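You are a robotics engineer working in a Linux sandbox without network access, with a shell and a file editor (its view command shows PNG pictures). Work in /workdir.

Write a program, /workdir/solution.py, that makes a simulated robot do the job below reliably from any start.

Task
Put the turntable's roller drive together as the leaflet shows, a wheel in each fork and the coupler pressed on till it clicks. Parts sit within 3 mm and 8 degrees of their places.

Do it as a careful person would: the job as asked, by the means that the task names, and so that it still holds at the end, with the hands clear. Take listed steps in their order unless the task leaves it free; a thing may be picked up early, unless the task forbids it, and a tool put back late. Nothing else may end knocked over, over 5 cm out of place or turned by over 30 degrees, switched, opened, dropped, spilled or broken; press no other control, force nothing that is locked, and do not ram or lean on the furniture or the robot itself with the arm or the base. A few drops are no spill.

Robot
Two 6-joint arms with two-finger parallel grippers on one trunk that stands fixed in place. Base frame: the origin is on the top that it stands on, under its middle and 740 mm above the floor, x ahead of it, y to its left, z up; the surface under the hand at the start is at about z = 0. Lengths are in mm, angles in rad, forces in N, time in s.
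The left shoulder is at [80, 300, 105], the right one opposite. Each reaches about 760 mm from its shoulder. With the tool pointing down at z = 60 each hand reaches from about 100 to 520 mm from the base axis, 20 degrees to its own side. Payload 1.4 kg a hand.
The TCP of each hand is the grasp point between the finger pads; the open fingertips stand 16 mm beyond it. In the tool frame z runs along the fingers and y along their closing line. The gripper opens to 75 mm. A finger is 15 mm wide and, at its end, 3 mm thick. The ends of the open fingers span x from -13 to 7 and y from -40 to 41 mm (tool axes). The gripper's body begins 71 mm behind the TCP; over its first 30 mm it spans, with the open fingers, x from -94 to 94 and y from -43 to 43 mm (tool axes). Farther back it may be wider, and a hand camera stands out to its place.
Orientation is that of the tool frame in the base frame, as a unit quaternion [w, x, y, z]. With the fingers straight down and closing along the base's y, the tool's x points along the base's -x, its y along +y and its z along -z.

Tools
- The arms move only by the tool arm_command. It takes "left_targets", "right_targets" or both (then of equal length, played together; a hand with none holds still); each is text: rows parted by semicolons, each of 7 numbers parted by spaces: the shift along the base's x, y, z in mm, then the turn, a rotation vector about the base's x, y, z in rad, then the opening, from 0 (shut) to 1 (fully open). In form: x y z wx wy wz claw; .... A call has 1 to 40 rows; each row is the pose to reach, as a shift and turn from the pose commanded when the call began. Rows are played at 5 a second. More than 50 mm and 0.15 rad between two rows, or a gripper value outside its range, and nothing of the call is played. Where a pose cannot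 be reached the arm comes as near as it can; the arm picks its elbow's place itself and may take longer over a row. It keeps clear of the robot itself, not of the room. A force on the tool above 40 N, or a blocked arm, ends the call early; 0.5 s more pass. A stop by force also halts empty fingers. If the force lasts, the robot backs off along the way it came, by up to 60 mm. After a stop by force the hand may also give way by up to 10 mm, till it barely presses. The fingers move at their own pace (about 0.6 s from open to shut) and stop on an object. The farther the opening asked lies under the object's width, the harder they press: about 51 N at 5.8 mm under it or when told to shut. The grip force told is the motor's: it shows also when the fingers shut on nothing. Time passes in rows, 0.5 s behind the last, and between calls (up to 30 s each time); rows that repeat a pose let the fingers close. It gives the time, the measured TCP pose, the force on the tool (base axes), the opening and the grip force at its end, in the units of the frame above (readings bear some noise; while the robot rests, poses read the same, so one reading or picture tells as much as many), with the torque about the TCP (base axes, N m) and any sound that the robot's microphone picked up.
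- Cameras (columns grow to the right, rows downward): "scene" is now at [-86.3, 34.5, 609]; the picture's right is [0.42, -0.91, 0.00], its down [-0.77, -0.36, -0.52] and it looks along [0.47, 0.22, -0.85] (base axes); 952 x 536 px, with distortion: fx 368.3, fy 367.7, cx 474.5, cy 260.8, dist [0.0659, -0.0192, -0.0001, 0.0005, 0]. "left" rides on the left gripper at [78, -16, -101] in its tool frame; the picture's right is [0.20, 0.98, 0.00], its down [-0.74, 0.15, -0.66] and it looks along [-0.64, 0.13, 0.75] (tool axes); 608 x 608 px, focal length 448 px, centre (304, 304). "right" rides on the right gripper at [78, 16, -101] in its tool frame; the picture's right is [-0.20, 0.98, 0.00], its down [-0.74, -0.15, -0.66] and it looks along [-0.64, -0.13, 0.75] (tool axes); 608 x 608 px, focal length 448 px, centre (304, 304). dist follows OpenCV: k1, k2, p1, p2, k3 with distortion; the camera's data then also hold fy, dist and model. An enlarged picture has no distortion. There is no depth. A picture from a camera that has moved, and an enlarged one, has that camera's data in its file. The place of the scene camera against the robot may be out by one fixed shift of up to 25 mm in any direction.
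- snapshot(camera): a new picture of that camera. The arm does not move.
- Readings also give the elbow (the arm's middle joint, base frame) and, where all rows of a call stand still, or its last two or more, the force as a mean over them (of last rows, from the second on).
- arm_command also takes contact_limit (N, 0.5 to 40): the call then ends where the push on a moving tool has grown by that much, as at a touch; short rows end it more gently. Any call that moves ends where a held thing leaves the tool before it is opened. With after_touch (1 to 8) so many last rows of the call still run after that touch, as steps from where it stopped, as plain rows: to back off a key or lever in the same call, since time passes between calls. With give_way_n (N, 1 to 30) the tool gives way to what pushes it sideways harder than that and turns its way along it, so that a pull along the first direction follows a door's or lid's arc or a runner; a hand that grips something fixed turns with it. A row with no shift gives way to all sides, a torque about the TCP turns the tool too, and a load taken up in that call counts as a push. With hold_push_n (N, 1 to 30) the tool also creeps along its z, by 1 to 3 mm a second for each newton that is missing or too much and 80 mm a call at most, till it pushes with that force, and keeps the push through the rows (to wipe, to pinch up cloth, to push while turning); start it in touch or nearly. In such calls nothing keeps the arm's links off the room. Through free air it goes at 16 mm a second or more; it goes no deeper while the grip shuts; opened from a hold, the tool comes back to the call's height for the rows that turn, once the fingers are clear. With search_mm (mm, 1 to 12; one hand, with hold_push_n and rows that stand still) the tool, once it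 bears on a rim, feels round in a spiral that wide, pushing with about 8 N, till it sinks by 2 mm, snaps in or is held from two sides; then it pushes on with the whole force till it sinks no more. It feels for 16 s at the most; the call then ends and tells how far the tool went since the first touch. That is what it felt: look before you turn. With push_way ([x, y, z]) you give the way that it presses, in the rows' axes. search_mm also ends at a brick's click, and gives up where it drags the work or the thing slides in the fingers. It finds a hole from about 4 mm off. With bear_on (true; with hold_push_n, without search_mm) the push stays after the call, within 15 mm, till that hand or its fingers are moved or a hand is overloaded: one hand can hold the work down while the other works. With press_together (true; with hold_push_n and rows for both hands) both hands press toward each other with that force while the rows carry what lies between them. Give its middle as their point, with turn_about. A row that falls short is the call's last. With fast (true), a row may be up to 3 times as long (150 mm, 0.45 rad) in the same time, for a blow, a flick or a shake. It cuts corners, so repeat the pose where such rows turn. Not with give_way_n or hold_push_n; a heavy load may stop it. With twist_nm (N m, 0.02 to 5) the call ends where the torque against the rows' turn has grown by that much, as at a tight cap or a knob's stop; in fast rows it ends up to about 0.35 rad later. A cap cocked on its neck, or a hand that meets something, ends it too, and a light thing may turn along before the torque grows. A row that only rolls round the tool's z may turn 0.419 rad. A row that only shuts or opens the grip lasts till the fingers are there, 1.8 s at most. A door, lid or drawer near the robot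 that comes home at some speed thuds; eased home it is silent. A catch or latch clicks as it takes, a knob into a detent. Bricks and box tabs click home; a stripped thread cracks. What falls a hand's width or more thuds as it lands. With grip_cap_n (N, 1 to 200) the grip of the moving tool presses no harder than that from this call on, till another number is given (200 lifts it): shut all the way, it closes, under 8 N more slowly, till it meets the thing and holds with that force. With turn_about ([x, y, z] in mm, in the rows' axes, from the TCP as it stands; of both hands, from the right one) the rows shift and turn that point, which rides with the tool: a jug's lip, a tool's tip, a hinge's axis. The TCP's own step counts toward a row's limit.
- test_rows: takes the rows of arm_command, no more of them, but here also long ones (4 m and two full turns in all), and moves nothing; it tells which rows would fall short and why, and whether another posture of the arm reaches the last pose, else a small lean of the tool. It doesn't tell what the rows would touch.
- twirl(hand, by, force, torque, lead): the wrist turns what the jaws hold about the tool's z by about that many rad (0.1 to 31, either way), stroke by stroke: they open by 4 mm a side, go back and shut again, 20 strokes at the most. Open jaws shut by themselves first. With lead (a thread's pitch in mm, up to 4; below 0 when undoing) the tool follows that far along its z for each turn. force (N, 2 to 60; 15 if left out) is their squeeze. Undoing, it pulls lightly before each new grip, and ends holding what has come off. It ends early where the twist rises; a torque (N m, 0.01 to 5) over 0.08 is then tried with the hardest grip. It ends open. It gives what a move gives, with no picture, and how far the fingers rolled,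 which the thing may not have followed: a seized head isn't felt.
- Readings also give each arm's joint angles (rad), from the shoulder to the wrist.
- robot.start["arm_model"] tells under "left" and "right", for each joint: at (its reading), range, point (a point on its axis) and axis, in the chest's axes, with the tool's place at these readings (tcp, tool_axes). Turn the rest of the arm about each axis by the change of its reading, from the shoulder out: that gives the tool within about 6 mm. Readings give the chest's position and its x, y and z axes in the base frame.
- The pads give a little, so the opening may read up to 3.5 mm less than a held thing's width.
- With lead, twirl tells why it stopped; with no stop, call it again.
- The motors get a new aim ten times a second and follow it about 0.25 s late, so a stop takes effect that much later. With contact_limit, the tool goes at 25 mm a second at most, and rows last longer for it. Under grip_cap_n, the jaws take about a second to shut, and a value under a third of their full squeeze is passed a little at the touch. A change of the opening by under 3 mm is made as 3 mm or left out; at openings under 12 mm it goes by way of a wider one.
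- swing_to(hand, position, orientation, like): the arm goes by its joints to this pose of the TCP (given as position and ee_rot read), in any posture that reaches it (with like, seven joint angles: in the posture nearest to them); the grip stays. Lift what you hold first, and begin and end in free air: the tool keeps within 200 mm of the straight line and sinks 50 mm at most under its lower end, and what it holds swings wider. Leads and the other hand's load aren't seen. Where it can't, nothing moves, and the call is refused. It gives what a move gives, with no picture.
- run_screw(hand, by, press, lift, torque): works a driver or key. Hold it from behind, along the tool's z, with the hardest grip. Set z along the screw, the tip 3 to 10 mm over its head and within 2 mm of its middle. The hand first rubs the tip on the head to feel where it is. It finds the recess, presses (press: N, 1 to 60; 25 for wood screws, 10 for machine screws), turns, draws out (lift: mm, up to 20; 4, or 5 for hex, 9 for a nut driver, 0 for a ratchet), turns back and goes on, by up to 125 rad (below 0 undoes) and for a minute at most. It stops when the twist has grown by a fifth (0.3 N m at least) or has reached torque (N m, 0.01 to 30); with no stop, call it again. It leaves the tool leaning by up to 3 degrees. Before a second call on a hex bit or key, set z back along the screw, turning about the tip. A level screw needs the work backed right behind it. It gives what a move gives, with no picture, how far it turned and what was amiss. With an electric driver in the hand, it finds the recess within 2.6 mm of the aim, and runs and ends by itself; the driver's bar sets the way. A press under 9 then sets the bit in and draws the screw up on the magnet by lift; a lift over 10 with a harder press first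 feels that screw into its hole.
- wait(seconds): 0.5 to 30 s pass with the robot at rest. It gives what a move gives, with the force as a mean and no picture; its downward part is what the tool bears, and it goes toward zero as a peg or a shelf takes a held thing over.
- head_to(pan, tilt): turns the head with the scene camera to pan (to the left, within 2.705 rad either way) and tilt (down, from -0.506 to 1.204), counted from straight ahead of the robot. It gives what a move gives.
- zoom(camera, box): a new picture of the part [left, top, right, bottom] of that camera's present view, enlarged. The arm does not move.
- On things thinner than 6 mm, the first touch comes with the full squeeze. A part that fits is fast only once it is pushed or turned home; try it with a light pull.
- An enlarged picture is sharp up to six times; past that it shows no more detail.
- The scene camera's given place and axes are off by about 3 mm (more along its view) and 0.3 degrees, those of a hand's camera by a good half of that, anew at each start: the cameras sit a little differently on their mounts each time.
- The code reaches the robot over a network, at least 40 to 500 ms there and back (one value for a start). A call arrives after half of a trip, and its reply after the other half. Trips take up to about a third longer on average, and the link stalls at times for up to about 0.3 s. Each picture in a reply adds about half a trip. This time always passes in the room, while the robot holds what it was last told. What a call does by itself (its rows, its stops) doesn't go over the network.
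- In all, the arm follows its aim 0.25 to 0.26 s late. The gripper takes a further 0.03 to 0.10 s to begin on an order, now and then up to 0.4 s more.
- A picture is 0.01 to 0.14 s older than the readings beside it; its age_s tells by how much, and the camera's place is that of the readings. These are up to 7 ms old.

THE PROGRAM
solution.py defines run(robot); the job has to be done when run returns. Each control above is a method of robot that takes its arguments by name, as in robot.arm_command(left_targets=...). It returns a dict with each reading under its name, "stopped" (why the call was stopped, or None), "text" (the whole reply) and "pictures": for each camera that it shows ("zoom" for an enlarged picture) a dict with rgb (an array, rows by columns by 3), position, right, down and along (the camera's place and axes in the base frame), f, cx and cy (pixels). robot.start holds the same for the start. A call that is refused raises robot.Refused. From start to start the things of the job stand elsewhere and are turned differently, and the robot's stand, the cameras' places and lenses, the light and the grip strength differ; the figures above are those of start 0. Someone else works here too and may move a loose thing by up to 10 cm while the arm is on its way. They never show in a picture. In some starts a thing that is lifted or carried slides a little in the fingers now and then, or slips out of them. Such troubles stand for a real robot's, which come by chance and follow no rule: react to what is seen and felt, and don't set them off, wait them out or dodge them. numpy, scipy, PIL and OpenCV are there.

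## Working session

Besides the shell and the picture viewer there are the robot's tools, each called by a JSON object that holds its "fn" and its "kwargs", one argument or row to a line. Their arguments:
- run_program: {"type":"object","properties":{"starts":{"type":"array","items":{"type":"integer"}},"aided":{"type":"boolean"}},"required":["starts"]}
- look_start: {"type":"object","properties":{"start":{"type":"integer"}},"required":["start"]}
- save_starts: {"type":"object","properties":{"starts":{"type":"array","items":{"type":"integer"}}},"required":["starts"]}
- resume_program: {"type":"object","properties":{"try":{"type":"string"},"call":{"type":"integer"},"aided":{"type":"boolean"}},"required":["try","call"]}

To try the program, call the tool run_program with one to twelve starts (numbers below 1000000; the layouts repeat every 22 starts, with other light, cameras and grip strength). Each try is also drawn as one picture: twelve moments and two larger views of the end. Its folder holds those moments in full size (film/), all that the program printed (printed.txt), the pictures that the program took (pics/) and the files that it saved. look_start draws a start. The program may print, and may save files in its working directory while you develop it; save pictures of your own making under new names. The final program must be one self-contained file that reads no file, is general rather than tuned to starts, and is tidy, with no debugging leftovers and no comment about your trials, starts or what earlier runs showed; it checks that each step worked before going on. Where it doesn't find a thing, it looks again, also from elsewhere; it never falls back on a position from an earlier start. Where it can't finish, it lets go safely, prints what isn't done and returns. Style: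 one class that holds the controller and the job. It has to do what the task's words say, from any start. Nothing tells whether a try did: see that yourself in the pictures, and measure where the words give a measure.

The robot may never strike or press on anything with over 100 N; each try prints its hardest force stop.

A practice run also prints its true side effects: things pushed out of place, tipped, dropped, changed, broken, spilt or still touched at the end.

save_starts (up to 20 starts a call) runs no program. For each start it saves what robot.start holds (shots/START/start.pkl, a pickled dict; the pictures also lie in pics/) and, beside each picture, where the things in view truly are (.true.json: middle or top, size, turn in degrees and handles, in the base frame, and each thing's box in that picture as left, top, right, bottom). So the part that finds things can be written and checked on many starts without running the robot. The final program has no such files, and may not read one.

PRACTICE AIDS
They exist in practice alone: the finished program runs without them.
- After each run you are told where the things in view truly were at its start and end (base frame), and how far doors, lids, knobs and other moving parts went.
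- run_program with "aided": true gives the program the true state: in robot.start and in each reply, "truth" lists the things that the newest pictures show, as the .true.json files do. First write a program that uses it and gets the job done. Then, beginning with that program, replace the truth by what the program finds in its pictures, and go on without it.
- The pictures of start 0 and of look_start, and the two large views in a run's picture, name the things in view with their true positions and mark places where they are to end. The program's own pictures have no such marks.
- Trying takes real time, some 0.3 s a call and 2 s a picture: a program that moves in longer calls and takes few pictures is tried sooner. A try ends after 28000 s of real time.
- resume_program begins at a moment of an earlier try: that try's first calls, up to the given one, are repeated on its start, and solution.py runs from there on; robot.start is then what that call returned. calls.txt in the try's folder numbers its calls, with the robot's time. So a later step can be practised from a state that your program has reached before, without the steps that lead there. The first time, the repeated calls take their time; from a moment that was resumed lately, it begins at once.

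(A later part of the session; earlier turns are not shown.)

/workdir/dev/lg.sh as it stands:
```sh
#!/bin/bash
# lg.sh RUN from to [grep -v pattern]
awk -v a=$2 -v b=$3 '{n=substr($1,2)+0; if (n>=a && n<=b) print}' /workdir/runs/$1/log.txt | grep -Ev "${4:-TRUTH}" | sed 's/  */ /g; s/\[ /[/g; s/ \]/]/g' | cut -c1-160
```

{"fn": "run_program", "kwargs": {
  "starts": [1,2,3,4,6,7,8,10,15,18,21,43],
  "aided": true
}}

```text
start 1: the program ran to its end; ended at 640 s after 427 calls; force stops 0; side effects: none; picture: runs/024_start1/film.png
truly, at the start (base frame, mm): turntable plinth middle [323.0, 360.0, 30.0], turned -80.0 degrees; roller guide middle [353.0, 619.0, 8.0], turned 25.0 degrees; turntable wheel middle [308.0, 21.0, 11.0], turned 44.0 degrees; turntable wheel middle [206.0, 163.0, 11.0], turned -41.0 degrees; drive coupler middle [394.0, 78.0, 9.0], turned 179.0 degrees; wheel rest middle [232.0, 15.0, 4.0], turned -90.0 degrees
truly, at the end (base frame, mm): turntable plinth middle [323.0, 360.0, 30.0], turned -80.0 degrees; roller guide middle [339.0, 362.0, 42.0], turned -83.0 degrees; turntable wheel middle [401.0, 370.0, 45.0], turned -173.0 degrees; turntable wheel middle [291.0, 286.0, 45.0], turned -113.0 degrees; drive coupler middle [323.0, 360.0, 60.0], turned 161.0 degrees; wheel rest middle [232.0, 15.0, 4.0], turned -90.0 degrees; leaflet middle [589.0, 344.0, 133.0], turned -89.0 degrees
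Trying again, as the left arm was stopped: out of reach.
Trying again, as the left arm was stopped: out of reach.
Trying again, as the left arm was stopped: out of reach.

start 2: the program ran to its end; ended at 428 s after 303 calls; force stops 0; side effects: none; picture: runs/024_start2/film.png
truly, at the start (base frame, mm): turntable plinth middle [265.0, -218.0, 30.0], turned 73.0 degrees; roller guide middle [221.0, 85.0, 8.0], turned -140.0 degrees; turntable wheel middle [362.0, -496.0, 11.0], turned -20.0 degrees; turntable wheel middle [317.0, -509.0, 11.0], turned 63.0 degrees; turntable wheel middle [94.0, -538.0, 11.0], turned 124.0 degrees; drive coupler middle [95.0, -428.0, 9.0], turned -171.0 degrees; wheel rest middle [232.0, -485.0, 4.0], turned -90.0 degrees; leaflet middle [575.0, -94.0, 133.0], turned -81.0 degrees
truly, at the end (base frame, mm): turntable plinth middle [265.0, -218.0, 30.0], turned 73.0 degrees; roller guide middle [253.0, -229.0, 42.0], turned 135.0 degrees; turntable wheel middle [245.0, -140.0, 45.0], turned -76.0 degrees; turntable wheel middle [208.0, -273.0, 45.0], turned 45.0 degrees; turntable wheel middle [342.0, -239.0, 45.0], turned 164.0 degrees; drive coupler middle [265.0, -218.0, 60.0], turned -109.0 degrees; wheel rest middle [232.0, -485.0, 4.0], turned -90.0 degrees; leaflet middle [575.0, -94.0, 133.0], turned -81.0 degrees

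start 3: the program ran to its end; ended at 381 s after 328 calls; force stops 0; side effects: none; picture: runs/024_start3/film.png
truly, at the start (base frame, mm): turntable plinth middle [315.0, 259.0, 30.0], turned -98.0 degrees; roller guide middle [247.0, 548.0, 8.0], turned 101.0 degrees; turntable wheel middle [88.0, 36.0, 11.0], turned 41.0 degrees; turntable wheel middle [373.0, -129.0, 11.0], turned -4.0 degrees; turntable wheel middle [255.0, 60.0, 11.0], turned -4.0 degrees; drive coupler middle [285.0, -46.0, 9.0], turned -101.0 degrees; leaflet middle [588.0, 300.0, 133.0], turned -90.0 degrees; wheel rest middle [232.0, -85.0, 4.0], turned -90.0 degrees
truly, at the end (base frame, mm): turntable plinth middle [307.0, 195.0, 30.0], turned -98.0 degrees; roller guide middle [296.0, 182.0, 42.0], turned 138.0 degrees; turntable wheel middle [283.0, 270.0, 45.0], turned -72.0 degrees; turntable wheel middle [386.0, 178.0, 45.0], turned -11.0 degrees; turntable wheel middle [254.0, 135.0, 45.0], turned -132.0 degrees; drive coupler middle [307.0, 195.0, 60.0], turned 22.0 degrees; wheel rest middle [232.0, -85.0, 4.0], turned -90.0 degrees; leaflet middle [588.0, 300.0, 133.0], turned -90.0 degrees

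start 4: the program ran to its end; ended at 440 s after 360 calls; force stops 0; side effects: none; picture: runs/024_start4/film.png
truly, at the start (base frame, mm): turntable plinth middle [295.0, 224.0, 30.0], turned -91.0 degrees; roller guide middle [124.0, 484.0, 8.0], turned 60.0 degrees; turntable wheel middle [103.0, 102.0, 11.0], turned 63.0 degrees; turntable wheel middle [164.0, 70.0, 11.0], turned 124.0 degrees; turntable wheel middle [435.0, 77.0, 11.0], turned -61.0 degrees; drive coupler middle [434.0, -180.0, 9.0], turned 116.0 degrees; leaflet middle [596.0, 154.0, 133.0], turned -89.0 degrees; wheel rest middle [232.0, -85.0, 4.0], turned -90.0 degrees
truly, at the end (base frame, mm): turntable plinth middle [295.0, 224.0, 30.0], turned -91.0 degrees; roller guide middle [312.0, 223.0, 42.0], turned -92.0 degrees; turntable wheel middle [375.0, 221.0, 45.0], turned 178.0 degrees; turntable wheel middle [253.0, 157.0, 45.0], turned 58.0 degrees; turntable wheel middle [257.0, 295.0, 45.0], turned -63.0 degrees; drive coupler middle [295.0, 224.0, 60.0], turned 149.0 degrees; wheel rest middle [232.0, -85.0, 4.0], turned -90.0 degrees; leaflet middle [596.0, 154.0, 133.0], turned -89.0 degrees
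Trying again, as the wheel slipped out of the fingers.

start 6: the program ran to its end; ended at 372 s after 308 calls; force stops 0; side effects: none; picture: runs/024_start6/film.png
truly, at the start (base frame, mm): turntable plinth middle [319.0, -170.0, 30.0], turned -47.0 degrees; roller guide middle [200.0, 84.0, 8.0], turned -178.0 degrees; turntable wheel middle [555.0, -363.0, 11.0], turned -101.0 degrees; turntable wheel middle [399.0, -317.0, 11.0], turned -93.0 degrees; drive coupler middle [487.0, -280.0, 9.0], turned -109.0 degrees; wheel rest middle [507.0, -462.0, 4.0], turned -45.0 degrees; leaflet middle [609.0, -65.0, 133.0], turned -43.0 degrees
truly, at the end (base frame, mm): turntable plinth middle [319.0, -170.0, 30.0], turned -47.0 degrees; roller guide middle [323.0, -186.0, 42.0], turned -166.0 degrees; turntable wheel middle [339.0, -247.0, 45.0], turned 104.0 degrees; turntable wheel middle [242.0, -147.0, 45.0], turned 164.0 degrees; turntable wheel middle [376.0, -114.0, 45.0], turned -136.0 degrees; drive coupler middle [319.0, -170.0, 60.0], turned -47.0 degrees; wheel rest middle [507.0, -462.0, 4.0], turned -45.0 degrees

start 7: the program ran to its end; ended at 315 s after 284 calls; force stops 0; side effects: none; picture: runs/024_start7/film.png
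truly, at the start (base frame, mm): turntable plinth middle [329.0, 248.0, 30.0], turned -78.0 degrees; roller guide middle [351.0, 542.0, 8.0], turned 4.0 degrees; turntable wheel middle [221.0, 79.0, 11.0], turned 59.0 degrees; turntable wheel middle [292.0, -165.0, 11.0], turned 35.0 degrees; turntable wheel middle [331.0, 82.0, 11.0], turned -20.0 degrees; drive coupler middle [331.0, -38.0, 9.0], turned -6.0 degrees; leaflet middle [600.0, 214.0, 133.0], turned -89.0 degrees; wheel rest middle [232.0, -85.0, 4.0], turned -90.0 degrees
truly, at the end (base frame, mm): turntable plinth middle [329.0, 248.0, 30.0], turned -78.0 degrees; roller guide middle [317.0, 260.0, 42.0], turned 44.0 degrees; turntable wheel middle [306.0, 171.0, 45.0], turned 74.0 degrees; turntable wheel middle [273.0, 305.0, 45.0], turned 134.0 degrees; turntable wheel middle [407.0, 267.0, 45.0], turned 14.0 degrees; drive coupler middle [329.0, 248.0, 60.0], turned 42.0 degrees; wheel rest middle [232.0, -85.0, 4.0], turned -90.0 degrees; leaflet middle [600.0, 214.0, 133.0], turned -89.0 degrees

start 8: the program ran to its end; ended at 576 s after 441 calls; force stops 0; side effects: none; picture: runs/024_start8/film.png
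truly, at the start (base frame, mm): turntable plinth middle [241.0, 236.0, 30.0], turned 177.0 degrees; roller guide middle [201.0, 563.0, 8.0], turned -32.0 degrees; turntable wheel middle [83.0, 94.0, 11.0], turned -25.0 degrees; turntable wheel middle [122.0, -3.0, 11.0], turned 12.0 degrees; turntable wheel middle [330.0, 0.0, 11.0], turned -1.0 degrees; drive coupler middle [-41.0, 96.0, 9.0], turned -141.0 degrees; leaflet middle [551.0, 288.0, 133.0], turned -89.0 degrees; wheel rest middle [182.0, -35.0, 4.0], turned -90.0 degrees
truly, at the end (base frame, mm): turntable plinth middle [241.0, 236.0, 30.0], turned 177.0 degrees; roller guide middle [257.0, 235.0, 42.0], turned -93.0 degrees; turntable wheel middle [204.0, 308.0, 45.0], turned -63.0 degrees; turntable wheel middle [196.0, 169.0, 45.0], turned -123.0 degrees; turntable wheel middle [320.0, 232.0, 45.0], turned -3.0 degrees; drive coupler middle [241.0, 236.0, 60.0], turned 27.0 degrees; leaflet middle [551.0, 288.0, 133.0], turned -89.0 degrees; wheel rest middle [182.0, -35.0, 4.0], turned -90.0 degrees
Trying again, as the wheel does not go into its place.
Trying again, as the wheel is no longer where it was seen.

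start 10: the program ran to its end; ended at 624 s after 373 calls; force stops 0; side effects: none; picture: runs/024_start10/film.png
truly, at the start (base frame, mm): turntable plinth middle [302.0, -223.0, 30.0], turned 140.0 degrees; roller guide middle [183.0, 51.0, 8.0], turned 65.0 degrees; turntable wheel middle [588.0, -367.0, 11.0], turned 175.0 degrees; turntable wheel middle [436.0, -321.0, 11.0], turned 177.0 degrees; turntable wheel middle [417.0, -569.0, 11.0], turned 100.0 degrees; drive coupler middle [648.0, -404.0, 9.0], turned 73.0 degrees; leaflet middle [570.0, -93.0, 133.0], turned -54.0 degrees; wheel rest middle [507.0, -462.0, 4.0], turned -45.0 degrees
truly, at the end (base frame, mm): turntable plinth middle [302.0, -223.0, 30.0], turned 140.0 degrees; roller guide middle [312.0, -210.0, 42.0], turned -38.0 degrees; turntable wheel middle [222.0, -212.0, 45.0], turned 172.0 degrees; turntable wheel middle [350.0, -160.0, 45.0], turned -128.0 degrees; turntable wheel middle [332.0, -297.0, 45.0], turned 113.0 degrees; drive coupler middle [302.0, -223.0, 60.0], turned 80.0 degrees; wheel rest middle [507.0, -462.0, 4.0], turned -45.0 degrees; leaflet middle [570.0, -93.0, 133.0], turned -54.0 degrees

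start 15: the program ran to its end; ended at 441 s after 311 calls; force stops 0; side effects: none; picture: runs/024_start15/film.png
truly, at the start (base frame, mm): turntable plinth middle [278.0, 327.0, 30.0], turned -88.0 degrees; roller guide middle [343.0, 609.0, 8.0], turned 135.0 degrees; turntable wheel middle [375.0, 165.0, 11.0], turned 157.0 degrees; turntable wheel middle [433.0, 94.0, 11.0], turned -58.0 degrees; turntable wheel middle [133.0, -36.0, 11.0], turned -52.0 degrees; drive coupler middle [171.0, 91.0, 9.0], turned -59.0 degrees; leaflet middle [595.0, 418.0, 133.0], turned -90.0 degrees; wheel rest middle [232.0, 15.0, 4.0], turned -90.0 degrees
truly, at the end (base frame, mm): turntable plinth middle [278.0, 327.0, 30.0], turned -88.0 degrees; roller guide middle [270.0, 341.0, 42.0], turned 31.0 degrees; turntable wheel middle [358.0, 328.0, 45.0], turned -179.0 degrees; turntable wheel middle [240.0, 258.0, 45.0], turned 61.0 degrees; turntable wheel middle [238.0, 396.0, 45.0], turned -59.0 degrees; drive coupler middle [278.0, 327.0, 60.0], turned -88.0 degrees; wheel rest middle [232.0, 15.0, 4.0], turned -90.0 degrees; leaflet middle [595.0, 418.0, 133.0], turned -90.0 degrees
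Trying again, as the roller guide is no longer where it was seen.

start 18: the program ran to its end; ended at 266 s after 246 calls; force stops 0; side effects: tt wheel1 is still touched; picture: runs/024_start18/film.png
truly, at the start (base frame, mm): turntable plinth middle [263.0, 278.0, 30.0], turned -106.0 degrees; roller guide middle [161.0, 532.0, 8.0], turned -80.0 degrees; turntable wheel middle [354.0, 19.0, 11.0], turned 38.0 degrees; turntable wheel middle [36.0, 95.0, 11.0], turned 64.0 degrees; turntable wheel middle [326.0, 100.0, 11.0], turned 100.0 degrees; drive coupler middle [103.0, 55.0, 9.0], turned 110.0 degrees; leaflet middle [532.0, 319.0, 133.0], turned -86.0 degrees; wheel rest middle [182.0, -35.0, 4.0], turned -90.0 degrees
truly, at the end (base frame, mm): turntable plinth middle [263.0, 278.0, 30.0], turned -106.0 degrees; roller guide middle [251.0, 267.0, 42.0], turned 134.0 degrees; turntable wheel middle [103.0, -68.0, 94.0], turned -78.0 degrees; drive coupler middle [196.0, 67.0, 9.0], turned 93.0 degrees; wheel rest middle [182.0, -35.0, 4.0], turned -90.0 degrees
Trying again, as the roller guide slipped out of the fingers.
Trying again, as the left arm was stopped: out of reach.
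Trying again, as the wheel slipped out of the fingers.
Trying again, as the left arm has no clear posture for its next step.
Trying again, as the left arm has no clear posture for its next step.
dev stop

start 21: the program ran to its end; ended at 211 s after 226 calls; force stops 0; side effects: tt wheel1 is still touched; picture: runs/024_start21/film.png
truly, at the start (base frame, mm): turntable plinth middle [289.0, 331.0, 30.0], turned 92.0 degrees; roller guide middle [310.0, 643.0, 8.0], turned 97.0 degrees; turntable wheel middle [163.0, -15.0, 11.0], turned -128.0 degrees; turntable wheel middle [52.0, 158.0, 11.0], turned -38.0 degrees; turntable wheel middle [310.0, 166.0, 11.0], turned -76.0 degrees; drive coupler middle [136.0, 114.0, 9.0], turned 156.0 degrees; leaflet middle [554.0, 338.0, 133.0], turned -97.0 degrees; wheel rest middle [232.0, 15.0, 4.0], turned -90.0 degrees
truly, at the end (base frame, mm): turntable plinth middle [289.0, 331.0, 30.0], turned 92.0 degrees; roller guide middle [282.0, 316.0, 42.0], turned 152.0 degrees; turntable wheel middle [369.0, 333.0, 45.0], turned 2.0 degrees; turntable wheel middle [52.0, 160.0, 95.0], turned -38.0 degrees; drive coupler middle [136.0, 114.0, 9.0], turned 156.0 degrees; wheel rest middle [232.0, 15.0, 4.0], turned -90.0 degrees; leaflet middle [554.0, 338.0, 133.0], turned -97.0 degrees
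Trying again, as the left arm has no clear posture for its next step.
Trying again, as the right arm has no clear posture for its next step.
Trying again, as the right arm has no clear posture for its next step.
Trying again, as the right arm has no clear posture for its next step.
Trying again, as the right arm has no clear posture for its next step.
dev stop

start 43: the program ran to its end; ended at 275 s after 270 calls; force stops 0; side effects: tt wheel1 is still touched; picture: runs/024_start43/film.png
truly, at the start (base frame, mm): turntable plinth middle [289.0, 331.0, 30.0], turned 92.0 degrees; roller guide middle [310.0, 643.0, 8.0], turned 97.0 degrees; turntable wheel middle [163.0, -15.0, 11.0], turned -128.0 degrees; turntable wheel middle [52.0, 158.0, 11.0], turned -38.0 degrees; turntable wheel middle [310.0, 166.0, 11.0], turned -76.0 degrees; drive coupler middle [136.0, 114.0, 9.0], turned 156.0 degrees; leaflet middle [554.0, 338.0, 133.0], turned -97.0 degrees; wheel rest middle [232.0, 15.0, 4.0], turned -90.0 degrees
truly, at the end (base frame, mm): turntable plinth middle [289.0, 331.0, 30.0], turned 92.0 degrees; roller guide middle [281.0, 317.0, 42.0], turned 151.0 degrees; turntable wheel middle [370.0, 333.0, 45.0], turned 1.0 degrees; turntable wheel middle [51.0, 159.0, 97.0], turned -36.0 degrees; turntable wheel middle [247.0, 400.0, 45.0], turned -59.0 degrees; drive coupler middle [136.0, 114.0, 9.0], turned 156.0 degrees; wheel rest middle [232.0, 15.0, 4.0], turned -90.0 degrees; leaflet middle [554.0, 338.0, 133.0], turned -97.0 degrees
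Trying again, as the left arm has no clear posture for its next step.
Trying again, as the right arm has no clear posture for its next step.
Trying again, as the right arm has no clear posture for its next step.
Trying again, as the right arm has no clear posture for its next step.
Trying again, as the right arm has no clear posture for its next step.
dev stop
```

```bash
cd /workdir; . dev/env; dev/lg.sh 024_start21 115 150 'TRUTH|fit|bias' | head -70;  dev/lg.sh 024_start18 195 246 'TRUTH|fit|bias' | head -60
```

```text
[116 138s] ease l err [0.6 -0.07 -0.15] dq [0. -0. 1. 1. -1. -2.] trim [0. -3. -0. -0. -1. -0.] F [-1.1, -0.1, -0.6]
[118 138s] held [-0.04 0.18 11.11] [-0.41 0. 179.88] skew 0.4
[118 138s] AIM [-0.03 0.92 25.8] [-0.17 0.01 0.11]
[119 139s] follow l [394.14 326.38 61.18] err [-0.02 0.38 0.14] dq [-2. -3. 3. -3. -2. -2.] F [-0.4, 0.1, 0.4] w 21.0
[121 139s] held [0.13 0.14 10.82] [-0.23 0. 179.85] skew 0.3
[121 139s] AIM [0.81 0.77 17.1] [-0.16 0.06 0.11]
[123 143s] ease l err [0.2 -0.37 0.46] dq [0. -1. -1. 2. -1. 2.] trim [0. -3. -1. -1. -0. 1.] F [-0.8, 0.0, 0.4]
[125 143s] held [0.16 0.11 10.77] [-0.38 0. 179.98] skew 0.2
[125 143s] AIM [-0.2 -0.49 16.79] [0.08 -0.16 -0.15]
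[127 148s] ease l err [-0.99 0.55 -0.39] dq [0. 2. -2. -2. 3. 1.] trim [0. -3. -1. -2. 0. -1.] F [0.7, -0.4, -1.5]
[127 148s] SINKS 8.5 True 8.1
[127 148s] PEEK sunk
[130 153s] ease l err [-0.7 -0.15 1.64] dq [2. -5. -0. -1. 3. 1.] trim [0. -3. -1. -2. 0. -1.] F [-0.8, -0.4, -0.2]
[130 153s] SINKS 0 True 1.6
[130 153s] PEEK sunk
[131 153s] release left
[131 153s] PEEK before release
[133 155s] grip left 32 -> 32.0 0.2
[133 155s] PEEK opened
[135 156s] follow l [394.77 325.28 91.67] err [-0.08 -0.34 -2.32] dq [1. 3. 6. -6. -0. 0.] F [-1.2, 0.2, -2.0] w 32.0
[135 156s] check wheel 0
[137 156s] SEATED wheel 0 guide h-0.1
[137 156s] withdraw
[137 156s] fetch wheel 
[137 156s] find wheel
[137 156s] park right 15
[142 158s] park right
[142 158s] bother left 42.7
[142 158s] bother right 140.6
[142 158s] pick left wheel 
[143 161s] grip left 35 -> 35.0 0.0
[144 161s] NOT ALLOWED 28 35 [1.36 -0.11 2.29 1.17 1.62 0.71]
[145 161s] NOT ALLOWED 28 35 [1.19 -0.09 2.31 1.15 1.44 0.5]
[146 161s] NOT ALLOWED 28 35 [1.54 -0.07 2.25 1.23 1.8 0.9]
[147 161s] NOT ALLOWED 27 35 [1.06 -0.19 2.29 1.22 1.31 0.35]
[148 161s] NOT ALLOWED 28 35 [1.29 -0. 2.24 1.22 1.56 0.65]
[149 161s] NOT ALLOWED 28 35 [1.63 -0.15 2.3 1.21 1.88 0.98]
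[150 161s] NOT ALLOWED 28 35 [1.46 0.01 2.21 1.26 1.72 0.84]
[195 217s] grip left 35 -> 34.8 0.0
[196 217s] NOT ALLOWED 20 35 [1.62 -0.48 2.4 0.84 1.41 -0.12]
[197 217s] NOT ALLOWED 28 35 [1.62 -0.46 2.49 0.73 1.41 -0.39]
[199 223s] follow l [37.43 98.31 62.51] err [-0.6 0.45 0.73] dq [3. -7. 2. -0. 2. 8.] F [1.5, -1.5, 1.0] w 34.8
[199 223s] visit left lean 25 q [1.47 -0.39 2.35 0.91 1.22 -0.48]
[203 225s] follow l [31.72 97.61 64.41] err [0.2 0.27 -0.92] dq [-1. -3. 5. -5. 1. 4.] F [1.3, 0.1, -0.8] w 34.8
[203 225s] visit left lean 25 q [1.51 -0.4 2.35 0.9 1.24 -0.41]
[203 225s] descend left 
[204 225s] AIM [-17.87 -9. 44.59] [-0.06 -0.17 0.13]
[205 226s] follow l [31.15 98.39 36.67] err [-0.56 0.24 0.73] dq [-1. -5. 1. 1. -3. 4.] F [-1.1, 0.8, 1.3] w 34.8
[206 226s] AIM [-9.36 -5.6 20.41] [0.13 0.12 0.09]
[207 227s] follow l [32.57 99.33 14.03] err [-0.22 0.28 1.17] dq [2. -8. 0. 3. 3. 6.] F [-0.7, -0.4, -0.1] w 34.8
[208 227s] AIM [0.2 -1.04 0.91] [0.35 -0.22 0.24]
[209 229s] grip left 0 -> 20.8 22.2
[210 230s] REPLY arm_command None ["left hand out of reach, approached as far as the arm can: row 1 (row 1: the arm would meet the robot's body; short by 13.0 m
[211 232s] !! TROUBLE in follow the left arm was stopped: out of reach
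[211 232s] withdraw
[212 232s] REFUSED swing_to it found no way there; nothing moved
[213 233s] follow l [33.68 100.44 63.9] err [1.33 -1.78 2.16] dq [-7. 2. -9. 4. -3. -9.] F [0.3, -0.4, -2.1] w 20.8
[213 233s] set_down left
[217 240s] REPLY arm_command stopped in row 24 (left hand): the held thing left the tool; the commanded pose is now the measured one ['stopped in row 24 (left h
[218 242s] !! TROUBLE in follow the wheel slipped out of the fingers
[218 242s] withdraw
[220 244s] follow l [99.97 -72.11 98.22] err [-1.24 0.61 -1.12] dq [2. 3. -0. 3. -2. -0.] F [0.0, -0.1, -1.7] w 0.0
[220 244s] fetch wheel 
[220 244s] find wheel
[222 244s] park right
[222 244s] bother left 191.9
[222 244s] bother right inf
[222 244s] pick left wheel 
[223 246s] grip left 35 -> 35.0 0.0
[225 249s] follow l [94.13 -49.76 61.94] err [0.81 1.22 1.88] dq [-2. -11. 9. -3. 1. -3.] F [0.2, 3.3, -0.3] w 35.0
[225 249s] visit left lean 7 q [1.47 0.61 1.25 1.39 1.57 0.]
[229 251s] follow l [96.56 -45.33 61.97] err [-0.08 0.51 -1.02] dq [-3. 4. -1. 2. -6. -0.] F [-0.1, -2.8, 1.3] w 35.0
[229 251s] visit left lean 7 q [1.45 0.61 1.26 1.4 1.56 0.05]
[229 251s] descend left 
[230 251s] AIM [6.72 -1.46 48.11] [0.4 0.4 0.31]
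[231 253s] follow l [98.44 -46.07 36.53] err [0.29 -0.06 1.12] dq [0. -5. 2. -2. 2. 1.] F [0.5, -0.8, 0.4] w 35.0
[232 253s] AIM [3.67 0.28 23.92] [-0.18 -0.15 -0.07]
[233 254s] follow l [98.03 -47.91 15.25] err [-0.26 -0.99 2.91] dq [1. -6. -4. 4. 0. 6.] F [-0.7, -0.5, 0.2] w 35.0
[235 258s] ease l err [0.6 0.27 0.02] dq [-0. 1. -1. 4. 0. -0.] trim [-1. -3. -1. -0. -0. 2.] F [-0.2, 0.2, -0.8]
[236 258s] AIM [0.32 0.97 -0.98] [-0.15 -0.05 -1.01]
[237 260s] grip left 0 -> 21.0 22.6
[238 261s] follow l [98.37 -46.2 52.59] err [0.34 0.13 -1.82] dq [0. 7. -2. 1. 2. -0.] F [0.6, 0.6, -0.9] w 21.0
[239 261s] held [0.08 0.01 9.67] [78.25 -2.15 158.95] skew 52.6
[239 261s] set_down left
[241 262s] !! TROUBLE in visit the left arm has no clear posture for its next step
[241 262s] withdraw
[242 264s] follow l [100.64 -61.58 94.37] err [0.53 -0.6 -0.58] dq [-1. -1. 2. -5. 0. -2.] F [-0.4, 4.3, -1.7] w 21.0
[242 264s] set_down left
[244 265s] !! TROUBLE in visit the left arm has no clear posture for its next step
[244 265s] withdraw
[244 265s] set_down left
[246 266s] !! TROUBLE in visit the left arm has no clear posture for its next step
[246 266s] END real 463 s, cpu 59
```

```bash
cd /workdir; . dev/env; dev/lg.sh 024_start21 150 226 'TRUTH|fit|bias' | cut -c1-130 | head -90;  grep -h "REPLY" runs/024_start1/log.txt runs/024_start18/log.txt | cut -c1-250
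```

```text
[150 161s] NOT ALLOWED 28 35 [1.46 0.01 2.21 1.26 1.72 0.84]
[151 161s] NOT ALLOWED 28 35 [1.14 0.04 2.25 1.2 1.4 0.44]
[152 161s] NOT ALLOWED 28 35 [1.32 -0.18 2.33 1.11 1.52 0.39]
[153 161s] NOT ALLOWED 28 35 [1.38 0.1 2.16 1.3 1.65 0.78]
[154 161s] NOT ALLOWED 27 35 [1.19 -0.31 2.32 1.17 1.39 0.25]
[155 161s] NOT ALLOWED 28 35 [1.49 -0.18 2.32 1.13 1.69 0.56]
[156 161s] NOT ALLOWED 28 35 [0.93 -0.03 2.34 1.15 1.16 0.12]
[157 161s] NOT ALLOWED 28 35 [1.11 0.17 2.19 1.26 1.36 0.39]
[158 161s] NOT ALLOWED 28 35 [1.32 0.2 2.12 1.35 1.59 0.73]
[159 161s] NOT ALLOWED 28 35 [1.04 -0.01 2.3 1.17 1.28 0.29]
[160 161s] NOT ALLOWED 27 35 [1.04 -0.22 2.3 1.2 1.22 0.05]
[161 161s] NOT ALLOWED 28 35 [1.24 0.11 2.19 1.27 1.5 0.59]
[162 161s] NOT ALLOWED 28 35 [1.62 -0.16 2.3 1.24 1.9 1.23]
[163 161s] NOT ALLOWED 28 35 [0.93 0.12 2.27 1.22 1.14 0.07]
[164 161s] NOT ALLOWED 28 35 [1.43 -0.06 2.26 1.18 1.64 0.52]
[165 161s] NOT ALLOWED 28 35 [1.19 0.22 2.13 1.32 1.45 0.54]
[166 161s] NOT ALLOWED 28 35 [1.41 -0.06 2.25 1.26 1.72 1.05]
[167 161s] NOT ALLOWED 28 35 [1.17 -0.13 2.33 1.11 1.36 0.2]
[168 161s] NOT ALLOWED 28 35 [1.08 0.3 2.13 1.32 1.33 0.34]
[169 161s] NOT ALLOWED 28 35 [1.02 0.13 2.23 1.23 1.25 0.23]
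[170 161s] NOT ALLOWED 28 35 [1.45 0.18 2.12 1.32 1.67 0.6]
[171 161s] NOT ALLOWED 28 35 [1.28 -0.05 2.27 1.16 1.48 0.34]
[172 161s] NOT ALLOWED 28 35 [1.51 -0.12 2.28 1.25 1.8 1.14]
[173 161s] NOT ALLOWED 28 35 [1.3 0.3 2.07 1.36 1.51 0.4]
[174 161s] NOT ALLOWED 28 35 [1.58 -0.04 2.24 1.22 1.79 0.68]
[175 161s] NOT ALLOWED 18 35 [1.45 -0.31 2.29 1.18 1.72 -0.07]
[176 161s] NOT ALLOWED 28 35 [1.58 -0.29 2.39 1.06 1.73 0.38]
[177 161s] NOT ALLOWED 28 35 [1.14 0.02 2.25 1.23 1.46 0.75]
[178 161s] NOT ALLOWED 28 35 [1.43 -0.3 2.39 1.05 1.57 0.24]
[179 161s] NOT ALLOWED 28 35 [1.05 -0.04 2.3 1.16 1.22 0.]
[180 161s] NOT ALLOWED 28 35 [1.25 0.09 2.2 1.23 1.45 0.3]
[181 161s] NOT ALLOWED 28 35 [0.94 0.26 2.2 1.29 1.13 0.01]
[182 161s] NOT ALLOWED 28 35 [1.32 0.01 2.22 1.28 1.63 0.97]
[183 161s] NOT ALLOWED 28 35 [1.21 0.35 2.07 1.36 1.4 0.23]
[184 161s] NOT ALLOWED 19 35 [1.58 -0.19 2.22 1.43 1.39 -1.67]
[184 161s] !! TROUBLE in visit the left arm has no clear posture for its next step
[184 161s] withdraw
[184 161s] fetch wheel 
[184 161s] find wheel
[186 161s] park right 15
[191 174s] park right
[191 174s] bother left 214.2
[191 174s] bother right 140.6
[191 174s] park left
[193 180s] follow l [223.99 344.97 114.6] err [0.37 1.2 1.1] dq [-4. -1. -4. 1. 2. 1.] F [1.6, -0.5, -0.7] w 35.0
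[193 180s] pick right wheel 
[193 180s] calibrate right
[196 181s] grip right 35 -> 35.0 0.0
[198 187s] follow r [69.2 158.22 65.69] err [-0.82 -0.36 2.41] dq [2. -4. -4. 7. 2. -0.] F [0.4, -1.8, -1.5] w 35.0
[198 187s] visit right lean 19 q [1.48 0.37 1.64 0.8 1.64 1.85]
[202 189s] follow r [54.89 148.57 63.94] err [-0.65 0.35 2.8] dq [2. -9. 3. -4. 0. 1.] F [-0.8, -2.4, 0.3] w 35.0
[202 189s] visit right lean 11 q [1.47 0.45 1.51 0.98 1.52 1.86]
[202 189s] descend right 
[203 189s] AIM [7.39 8.28 50.18] [0.05 -0.17 0.59]
[204 191s] follow r [58.67 148.66 37.44] err [-0.11 -0.52 3.83] dq [1. -11. 1. 3. 2. 0.] F [0.4, -0.5, 0.8] w 35.0
[205 191s] AIM [2.72 3.31 25.68] [0.54 -0.28 -0.02]
[206 192s] follow r [59.53 148.76 14.44] err [-0.38 -0.58 3.21] dq [1. -11. 5. 0. 0. 2.] F [-0.4, 0.6, 1.3] w 35.0
[208 196s] ease r err [-0.94 -1.51 1.24] dq [-1. -6. 5. 3. 0. -3.] trim [0. -4. 0. 0. 0. 0.] F [0.6, 0.2, 0.0]
[209 196s] AIM [-2.26 -1.9 0.54] [-0.06 -0.05 -0.12]
[211 200s] ease r err [0.09 0.01 0.79] dq [0. -4. 3. -1. 1. 5.] trim [1. -1. -3. -2. -0. 1.] F [-0.3, 0.5, -0.4]
[212 200s] AIM [-0.18 0.04 0.75] [0.14 0.01 -0.41]
[213 201s] grip right 0 -> 22.6 22.3
[214 203s] follow r [60.46 149.87 51.09] err [0.83 -0.44 -3.04] dq [-2. -0. 13. -13. 0. -2.] F [-0.5, 1.4, -0.5] w 22.6
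[215 203s] held [0.61 -0.05 12.35] [10.54 1.37 -164.91] skew 30.2
[215 203s] set_down right
[217 204s] !! TROUBLE in visit the right arm has no clear posture for its next step
[217 204s] withdraw
[218 206s] follow r [61.31 149.86 94.79] err [0.88 0.08 -3.99] dq [-2. 5. 8. -9. 0. -2.] F [0.1, 0.9, -2.1] w 22.6
[218 206s] set_down right
[220 207s] !! TROUBLE in visit the right arm has no clear posture for its next step
[220 207s] withdraw
[220 207s] set_down right
[222 208s] !! TROUBLE in visit the right arm has no clear posture for its next step
[222 208s] withdraw
[222 208s] set_down right
[224 209s] !! TROUBLE in visit the right arm has no clear posture for its next step
[224 209s] withdraw
[224 209s] set_down right
[226 211s] !! TROUBLE in visit the right arm has no clear posture for its next step
[226 211s] END real 389 s, cpu 50
[226 346s]    REPLY arm_command None ["left hand out of reach, approached as far as the arm can: row 2 (row 2: the arm would meet the robot's body; short by 7.0 mm and 0.0 rad)"]
[243 367s]    REPLY arm_command None ["left hand out of reach, approached as far as the arm can: row 2 (row 2: the arm would meet the robot's body; short by 4.0 mm and 0.0 rad)"]
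[265 391s]    REPLY arm_command None ["left hand out of reach, approached as far as the arm can: row 2 (row 2: the arm would meet the robot's body; short by 3.0 mm and 0.017 rad)"]
[410 604s]    REPLY arm_command None ['heard: snap']
[55 63s]    REPLY arm_command stopped in row 14 (left hand): the held thing left the tool; the commanded pose is now the measured one ['stopped in row 14 (left hand): the held thing left the tool; the commanded pose is now the measured one']
[210 230s]    REPLY arm_command None ["left hand out of reach, approached as far as the arm can: row 1 (row 1: the arm would meet the robot's body; short by 13.0 mm and 0.017 rad)"]
[217 240s]    REPLY arm_command stopped in row 24 (left hand): the held thing left the tool; the commanded pose is now the measured one ['stopped in row 24 (left hand): the held thing left the tool; the commanded pose is now the measured one']
```

```bash
cd /workdir; . dev/env; dev/lg.sh 024_start1 190 300 'TRUTH|fit|bias|withdraw|park|find|fetch' | cut -c1-150 | head -100
```

```text
[191 292s] look_at left 
[192 292s] NOT ALLOWED 18 28 [-1.01 0.22 1.57 1.35 1.57 1.31]
[193 292s] NOT ALLOWED 25 28 [-1.07 0.25 1.53 1.37 1.57 1.55]
[195 305s] follow l [211.1 608.71 119.11] err [-1.91 -0.29 0.61] dq [-2. -2. 1. 4. 5. -3.] F [-0.9, -1.8, -0.4] w 32.1
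[195 305s] visit left lean 0 q [-0.99 0.23 1.54 1.37 1.58 -1.77]
[208 312s] look_at left 
[210 329s] follow l [119.7 381.27 119.38] err [-0.05 1.02 0.88] dq [-3. -1. -4. 0. 1. -5.] F [0.2, 0.6, 0.3] w 32.1
[210 329s] visit left lean 0 q [-0.97 -0.5 2.17 1.46 1.57 0.08]
[214 329s] bother left 40.5
[214 329s] bother right inf
[214 329s] pick left wheel 
[215 335s] grip left 35 -> 35.0 0.0
[216 335s] NOT ALLOWED 29 35 [-0.97 -0.03 2.37 1.06 1.57 -0.02]
[218 338s] follow l [124.31 401.3 61.65] err [-2.33 -0.58 0.34] dq [-4. -5. 5. 3. 4. -4.] F [0.2, -0.3, -0.2] w 35.0
[218 338s] visit left lean 18 q [-0.85 -0.12 2.23 1.3 1.71 0.15]
[222 342s] follow l [122.73 397.71 61.43] err [-1.45 -1.51 -0.17] dq [-2. 1. 4. 3. -1. -2.] F [1.3, 1.1, -0.2] w 35.0
[222 342s] visit left lean 18 q [-0.84 -0.12 2.24 1.31 1.71 0.15]
[222 342s] descend left 
[223 342s] AIM [14.59 9.83 46.56] [-0.41 0.25 -0.01]
[224 344s] follow l [123.52 398.38 34.03] err [-1.31 -0.09 0.39] dq [-3. -2. 2. 2. 2. -4.] F [-0.4, 0.1, 1.0] w 35.0
[225 344s] AIM [6.62 4.06 20.92] [-0.03 0.13 -0.19]
[226 346s] REPLY arm_command None ["left hand out of reach, approached as far as the arm can: row 2 (row 2: the arm would meet the robot's body; short
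[227 348s] !! TROUBLE in follow the left arm was stopped: out of reach
[229 352s] follow l [124.15 398.45 68.18] err [0.3 -0.56 0.38] dq [4. -2. -0. 2. -0. 3.] F [0.1, -0.8, -2.4] w 35.0
[231 352s] bother left 74.5
[231 352s] bother right inf
[231 352s] pick left wheel 
[232 355s] grip left 35 -> 35.0 0.0
[233 355s] NOT ALLOWED 28 35 [-1.11 -0.07 2.31 1.2 1.45 -0.2]
[235 359s] follow l [124.05 398.2 64.24] err [0.03 -0.65 0.44] dq [-1. 1. -2. 4. -5. -3.] F [-0.2, 0.8, 0.8] w 35.0
[235 359s] visit left lean 21 q [-0.67 -0.2 2.28 1.3 1.86 0.33]
[239 362s] follow l [123.47 397.43 64.79] err [-1.12 -0.86 0.42] dq [2. -0. 1. 5. 2. 2.] F [-1.4, -0.1, -0.4] w 35.0
[239 362s] visit left lean 22 q [-0.67 -0.2 2.28 1.3 1.86 0.34]
[239 362s] descend left 
[240 362s] AIM [8.01 17.43 46.73] [0.01 0.28 -0.06]
[241 365s] follow l [123.71 398.12 37.64] err [-0.75 -0.21 1.48] dq [-3. -6. -2. 7. -1. -3.] F [-0.5, 0.7, 1.4] w 35.0
[242 365s] AIM [4.02 7.76 22.02] [-0.07 -0.02 -0.37]
[243 367s] REPLY arm_command None ["left hand out of reach, approached as far as the arm can: row 2 (row 2: the arm would meet the robot's body; short
[244 369s] !! TROUBLE in follow the left arm was stopped: out of reach
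[246 372s] follow l [123.19 398.09 69.43] err [-0.27 -1.2 0.2] dq [3. -8. 4. 1. -2. 2.] F [0.5, -0.3, -1.4] w 35.0
[248 372s] bother left 110.2
[248 372s] bother right inf
[248 372s] pick left wheel 
[249 375s] grip left 35 -> 35.0 0.1
[250 375s] NOT ALLOWED 29 35 [-0.97 -0.03 2.38 1.06 1.57 -0.01]
[251 375s] NOT ALLOWED 29 35 [-1.23 0.05 2.34 1.12 1.32 -0.36]
[253 379s] follow l [123.67 398.65 62.06] err [-0.52 -0.48 0.68] dq [-5. -6. 1. 2. -4. -3.] F [-1.2, -1.1, -1.1] w 35.0
[253 379s] visit left lean 18 q [-0.85 -0.12 2.24 1.31 1.7 0.15]
[256 379s] NOT ALLOWED 32 35 [-0.84 -0.03 2.39 1.07 1.7 0.17]
[258 385s] follow l [124.5 397.9 64.34] err [0.03 -0.21 0.54] dq [-2. -1. -2. 3. -3. -2.] F [-0.6, 1.0, 0.9] w 35.0
[258 385s] visit left lean 21 q [-0.67 -0.2 2.28 1.3 1.86 0.35]
[258 385s] descend left 
[259 385s] AIM [7.07 17. 46.82] [0.04 -0.22 0.27]
[260 387s] follow l [123.34 398.88 37.36] err [-1.35 0.43 1.39] dq [-4. -7. -0. 5. 2. -8.] F [-0.1, 0.3, 1.1] w 35.0
[261 387s] AIM [3.51 8.77 21.55] [0.08 -0.02 -0.39]
[262 389s] follow l [124.66 399.39 15.29] err [0.31 0.52 1.45] dq [-4. -1. -6. 6. -3. -4.] F [0.5, -0.5, 4.5] w 35.0
[263 389s] NOT ALLOWED 1 13 [-0.69 -0.14 2.45 1.04 1.84 0.33]
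[265 391s] REPLY arm_command None ["left hand out of reach, approached as far as the arm can: row 2 (row 2: the arm would meet the robot's body; short
[266 393s] !! TROUBLE in ease the left arm was stopped: out of reach
[268 396s] follow l [124.14 398.9 65.7] err [-0.16 -0.62 0.39] dq [2. -3. 1. 3. -0. 4.] F [-1.0, -0.5, -1.3] w 35.0
[270 396s] bother left 141.1
[270 396s] bother right inf
[270 396s] pick left wheel 
[271 399s] grip left 35 -> 35.0 0.1
[272 399s] NOT ALLOWED 28 35 [-1.11 -0.07 2.3 1.2 1.44 -0.19]
[274 404s] follow l [123.66 399.18 60.67] err [-0.62 0.11 -0.36] dq [1. 3. 1. -0. 4. -0.] F [-0.3, 0.3, 0.9] w 35.0
[274 404s] visit left lean 11 q [-0.92 -0.27 2.3 1.25 1.71 0.33]
[278 408s] follow l [124.53 400.33 61.52] err [-0.29 1.12 0.47] dq [-3. 1. -3. 0. 3. -1.] F [-0.1, -0.4, 0.9] w 35.0
[278 408s] visit left lean 11 q [-0.92 -0.28 2.3 1.25 1.71 0.33]
[278 408s] descend left 
[279 408s] AIM [3.75 8.8 49.28] [0.07 0.15 0.06]
[280 411s] follow l [124.11 399.65 33.25] err [-0.64 -0.18 0.02] dq [-0. -1. 1. 1. 2. -1.] F [-0.3, 0.6, 0.3] w 35.0
[281 411s] AIM [1.71 4.31 21.6] [0.11 0.04 0.02]
[282 413s] follow l [123.61 399.08 11.27] err [-1.01 -0.21 0.15] dq [-2. -4. 2. 1. 2. -2.] F [-0.7, 0.3, 0.9] w 35.0
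[283 413s] AIM [0.02 0.74 0.42] [0.12 0.03 -0.29]
[284 415s] grip left 0 -> 22.4 21.5
[285 417s] follow l [123.3 398.89 54.39] err [-0.45 -0.75 1.21] dq [2. -2. -3. 8. 1. 1.] F [0.4, 0.2, -2.0] w 22.4
[286 417s] held [1.07 0.07 11.41] [0.88 -7.05 14.25] skew 29.2
[286 417s] set_down left
[290 428s] follow l [340.65 170.21 52.18] err [0.13 0.42 1.35] dq [-1. -6. 2. -0. 2. 4.] F [-0.7, 0.0, 1.0] w 22.4
[290 428s] visit left lean 7 q [0.42 0.45 1.54 1.27 1.59 0.15]
[291 430s] follow l [339.91 170.39 21.03] err [-0.61 0.6 0.2] dq [-1. -4. 5. -1. -0. -1.] F [-1.9, 0.5, -0.2] w 22.4
[292 432s] follow l [340.67 169.66 9.81] err [0.15 -0.12 1.97] dq [1. -2. -5. 7. 2. 1.] F [-0.2, -0.2, -0.4] w 22.4
[292 432s] release left
[292 432s] PEEK before release
[294 434s] grip left 32 -> 32.5 0.0
[294 434s] PEEK opened
[296 437s] follow l [340.34 169.81 56.02] err [-0.16 0.07 -1.21] dq [0. 6. -2. 2. 0. 0.] F [-0.8, 0.6, -0.8] w 32.5
[298 441s] follow l [225.12 343.4 113.9] err [1.5 -0.47 0.4] dq [2. -0. -2. -3. -2. 3.] F [1.4, -0.6, 1.3] w 32.5
```

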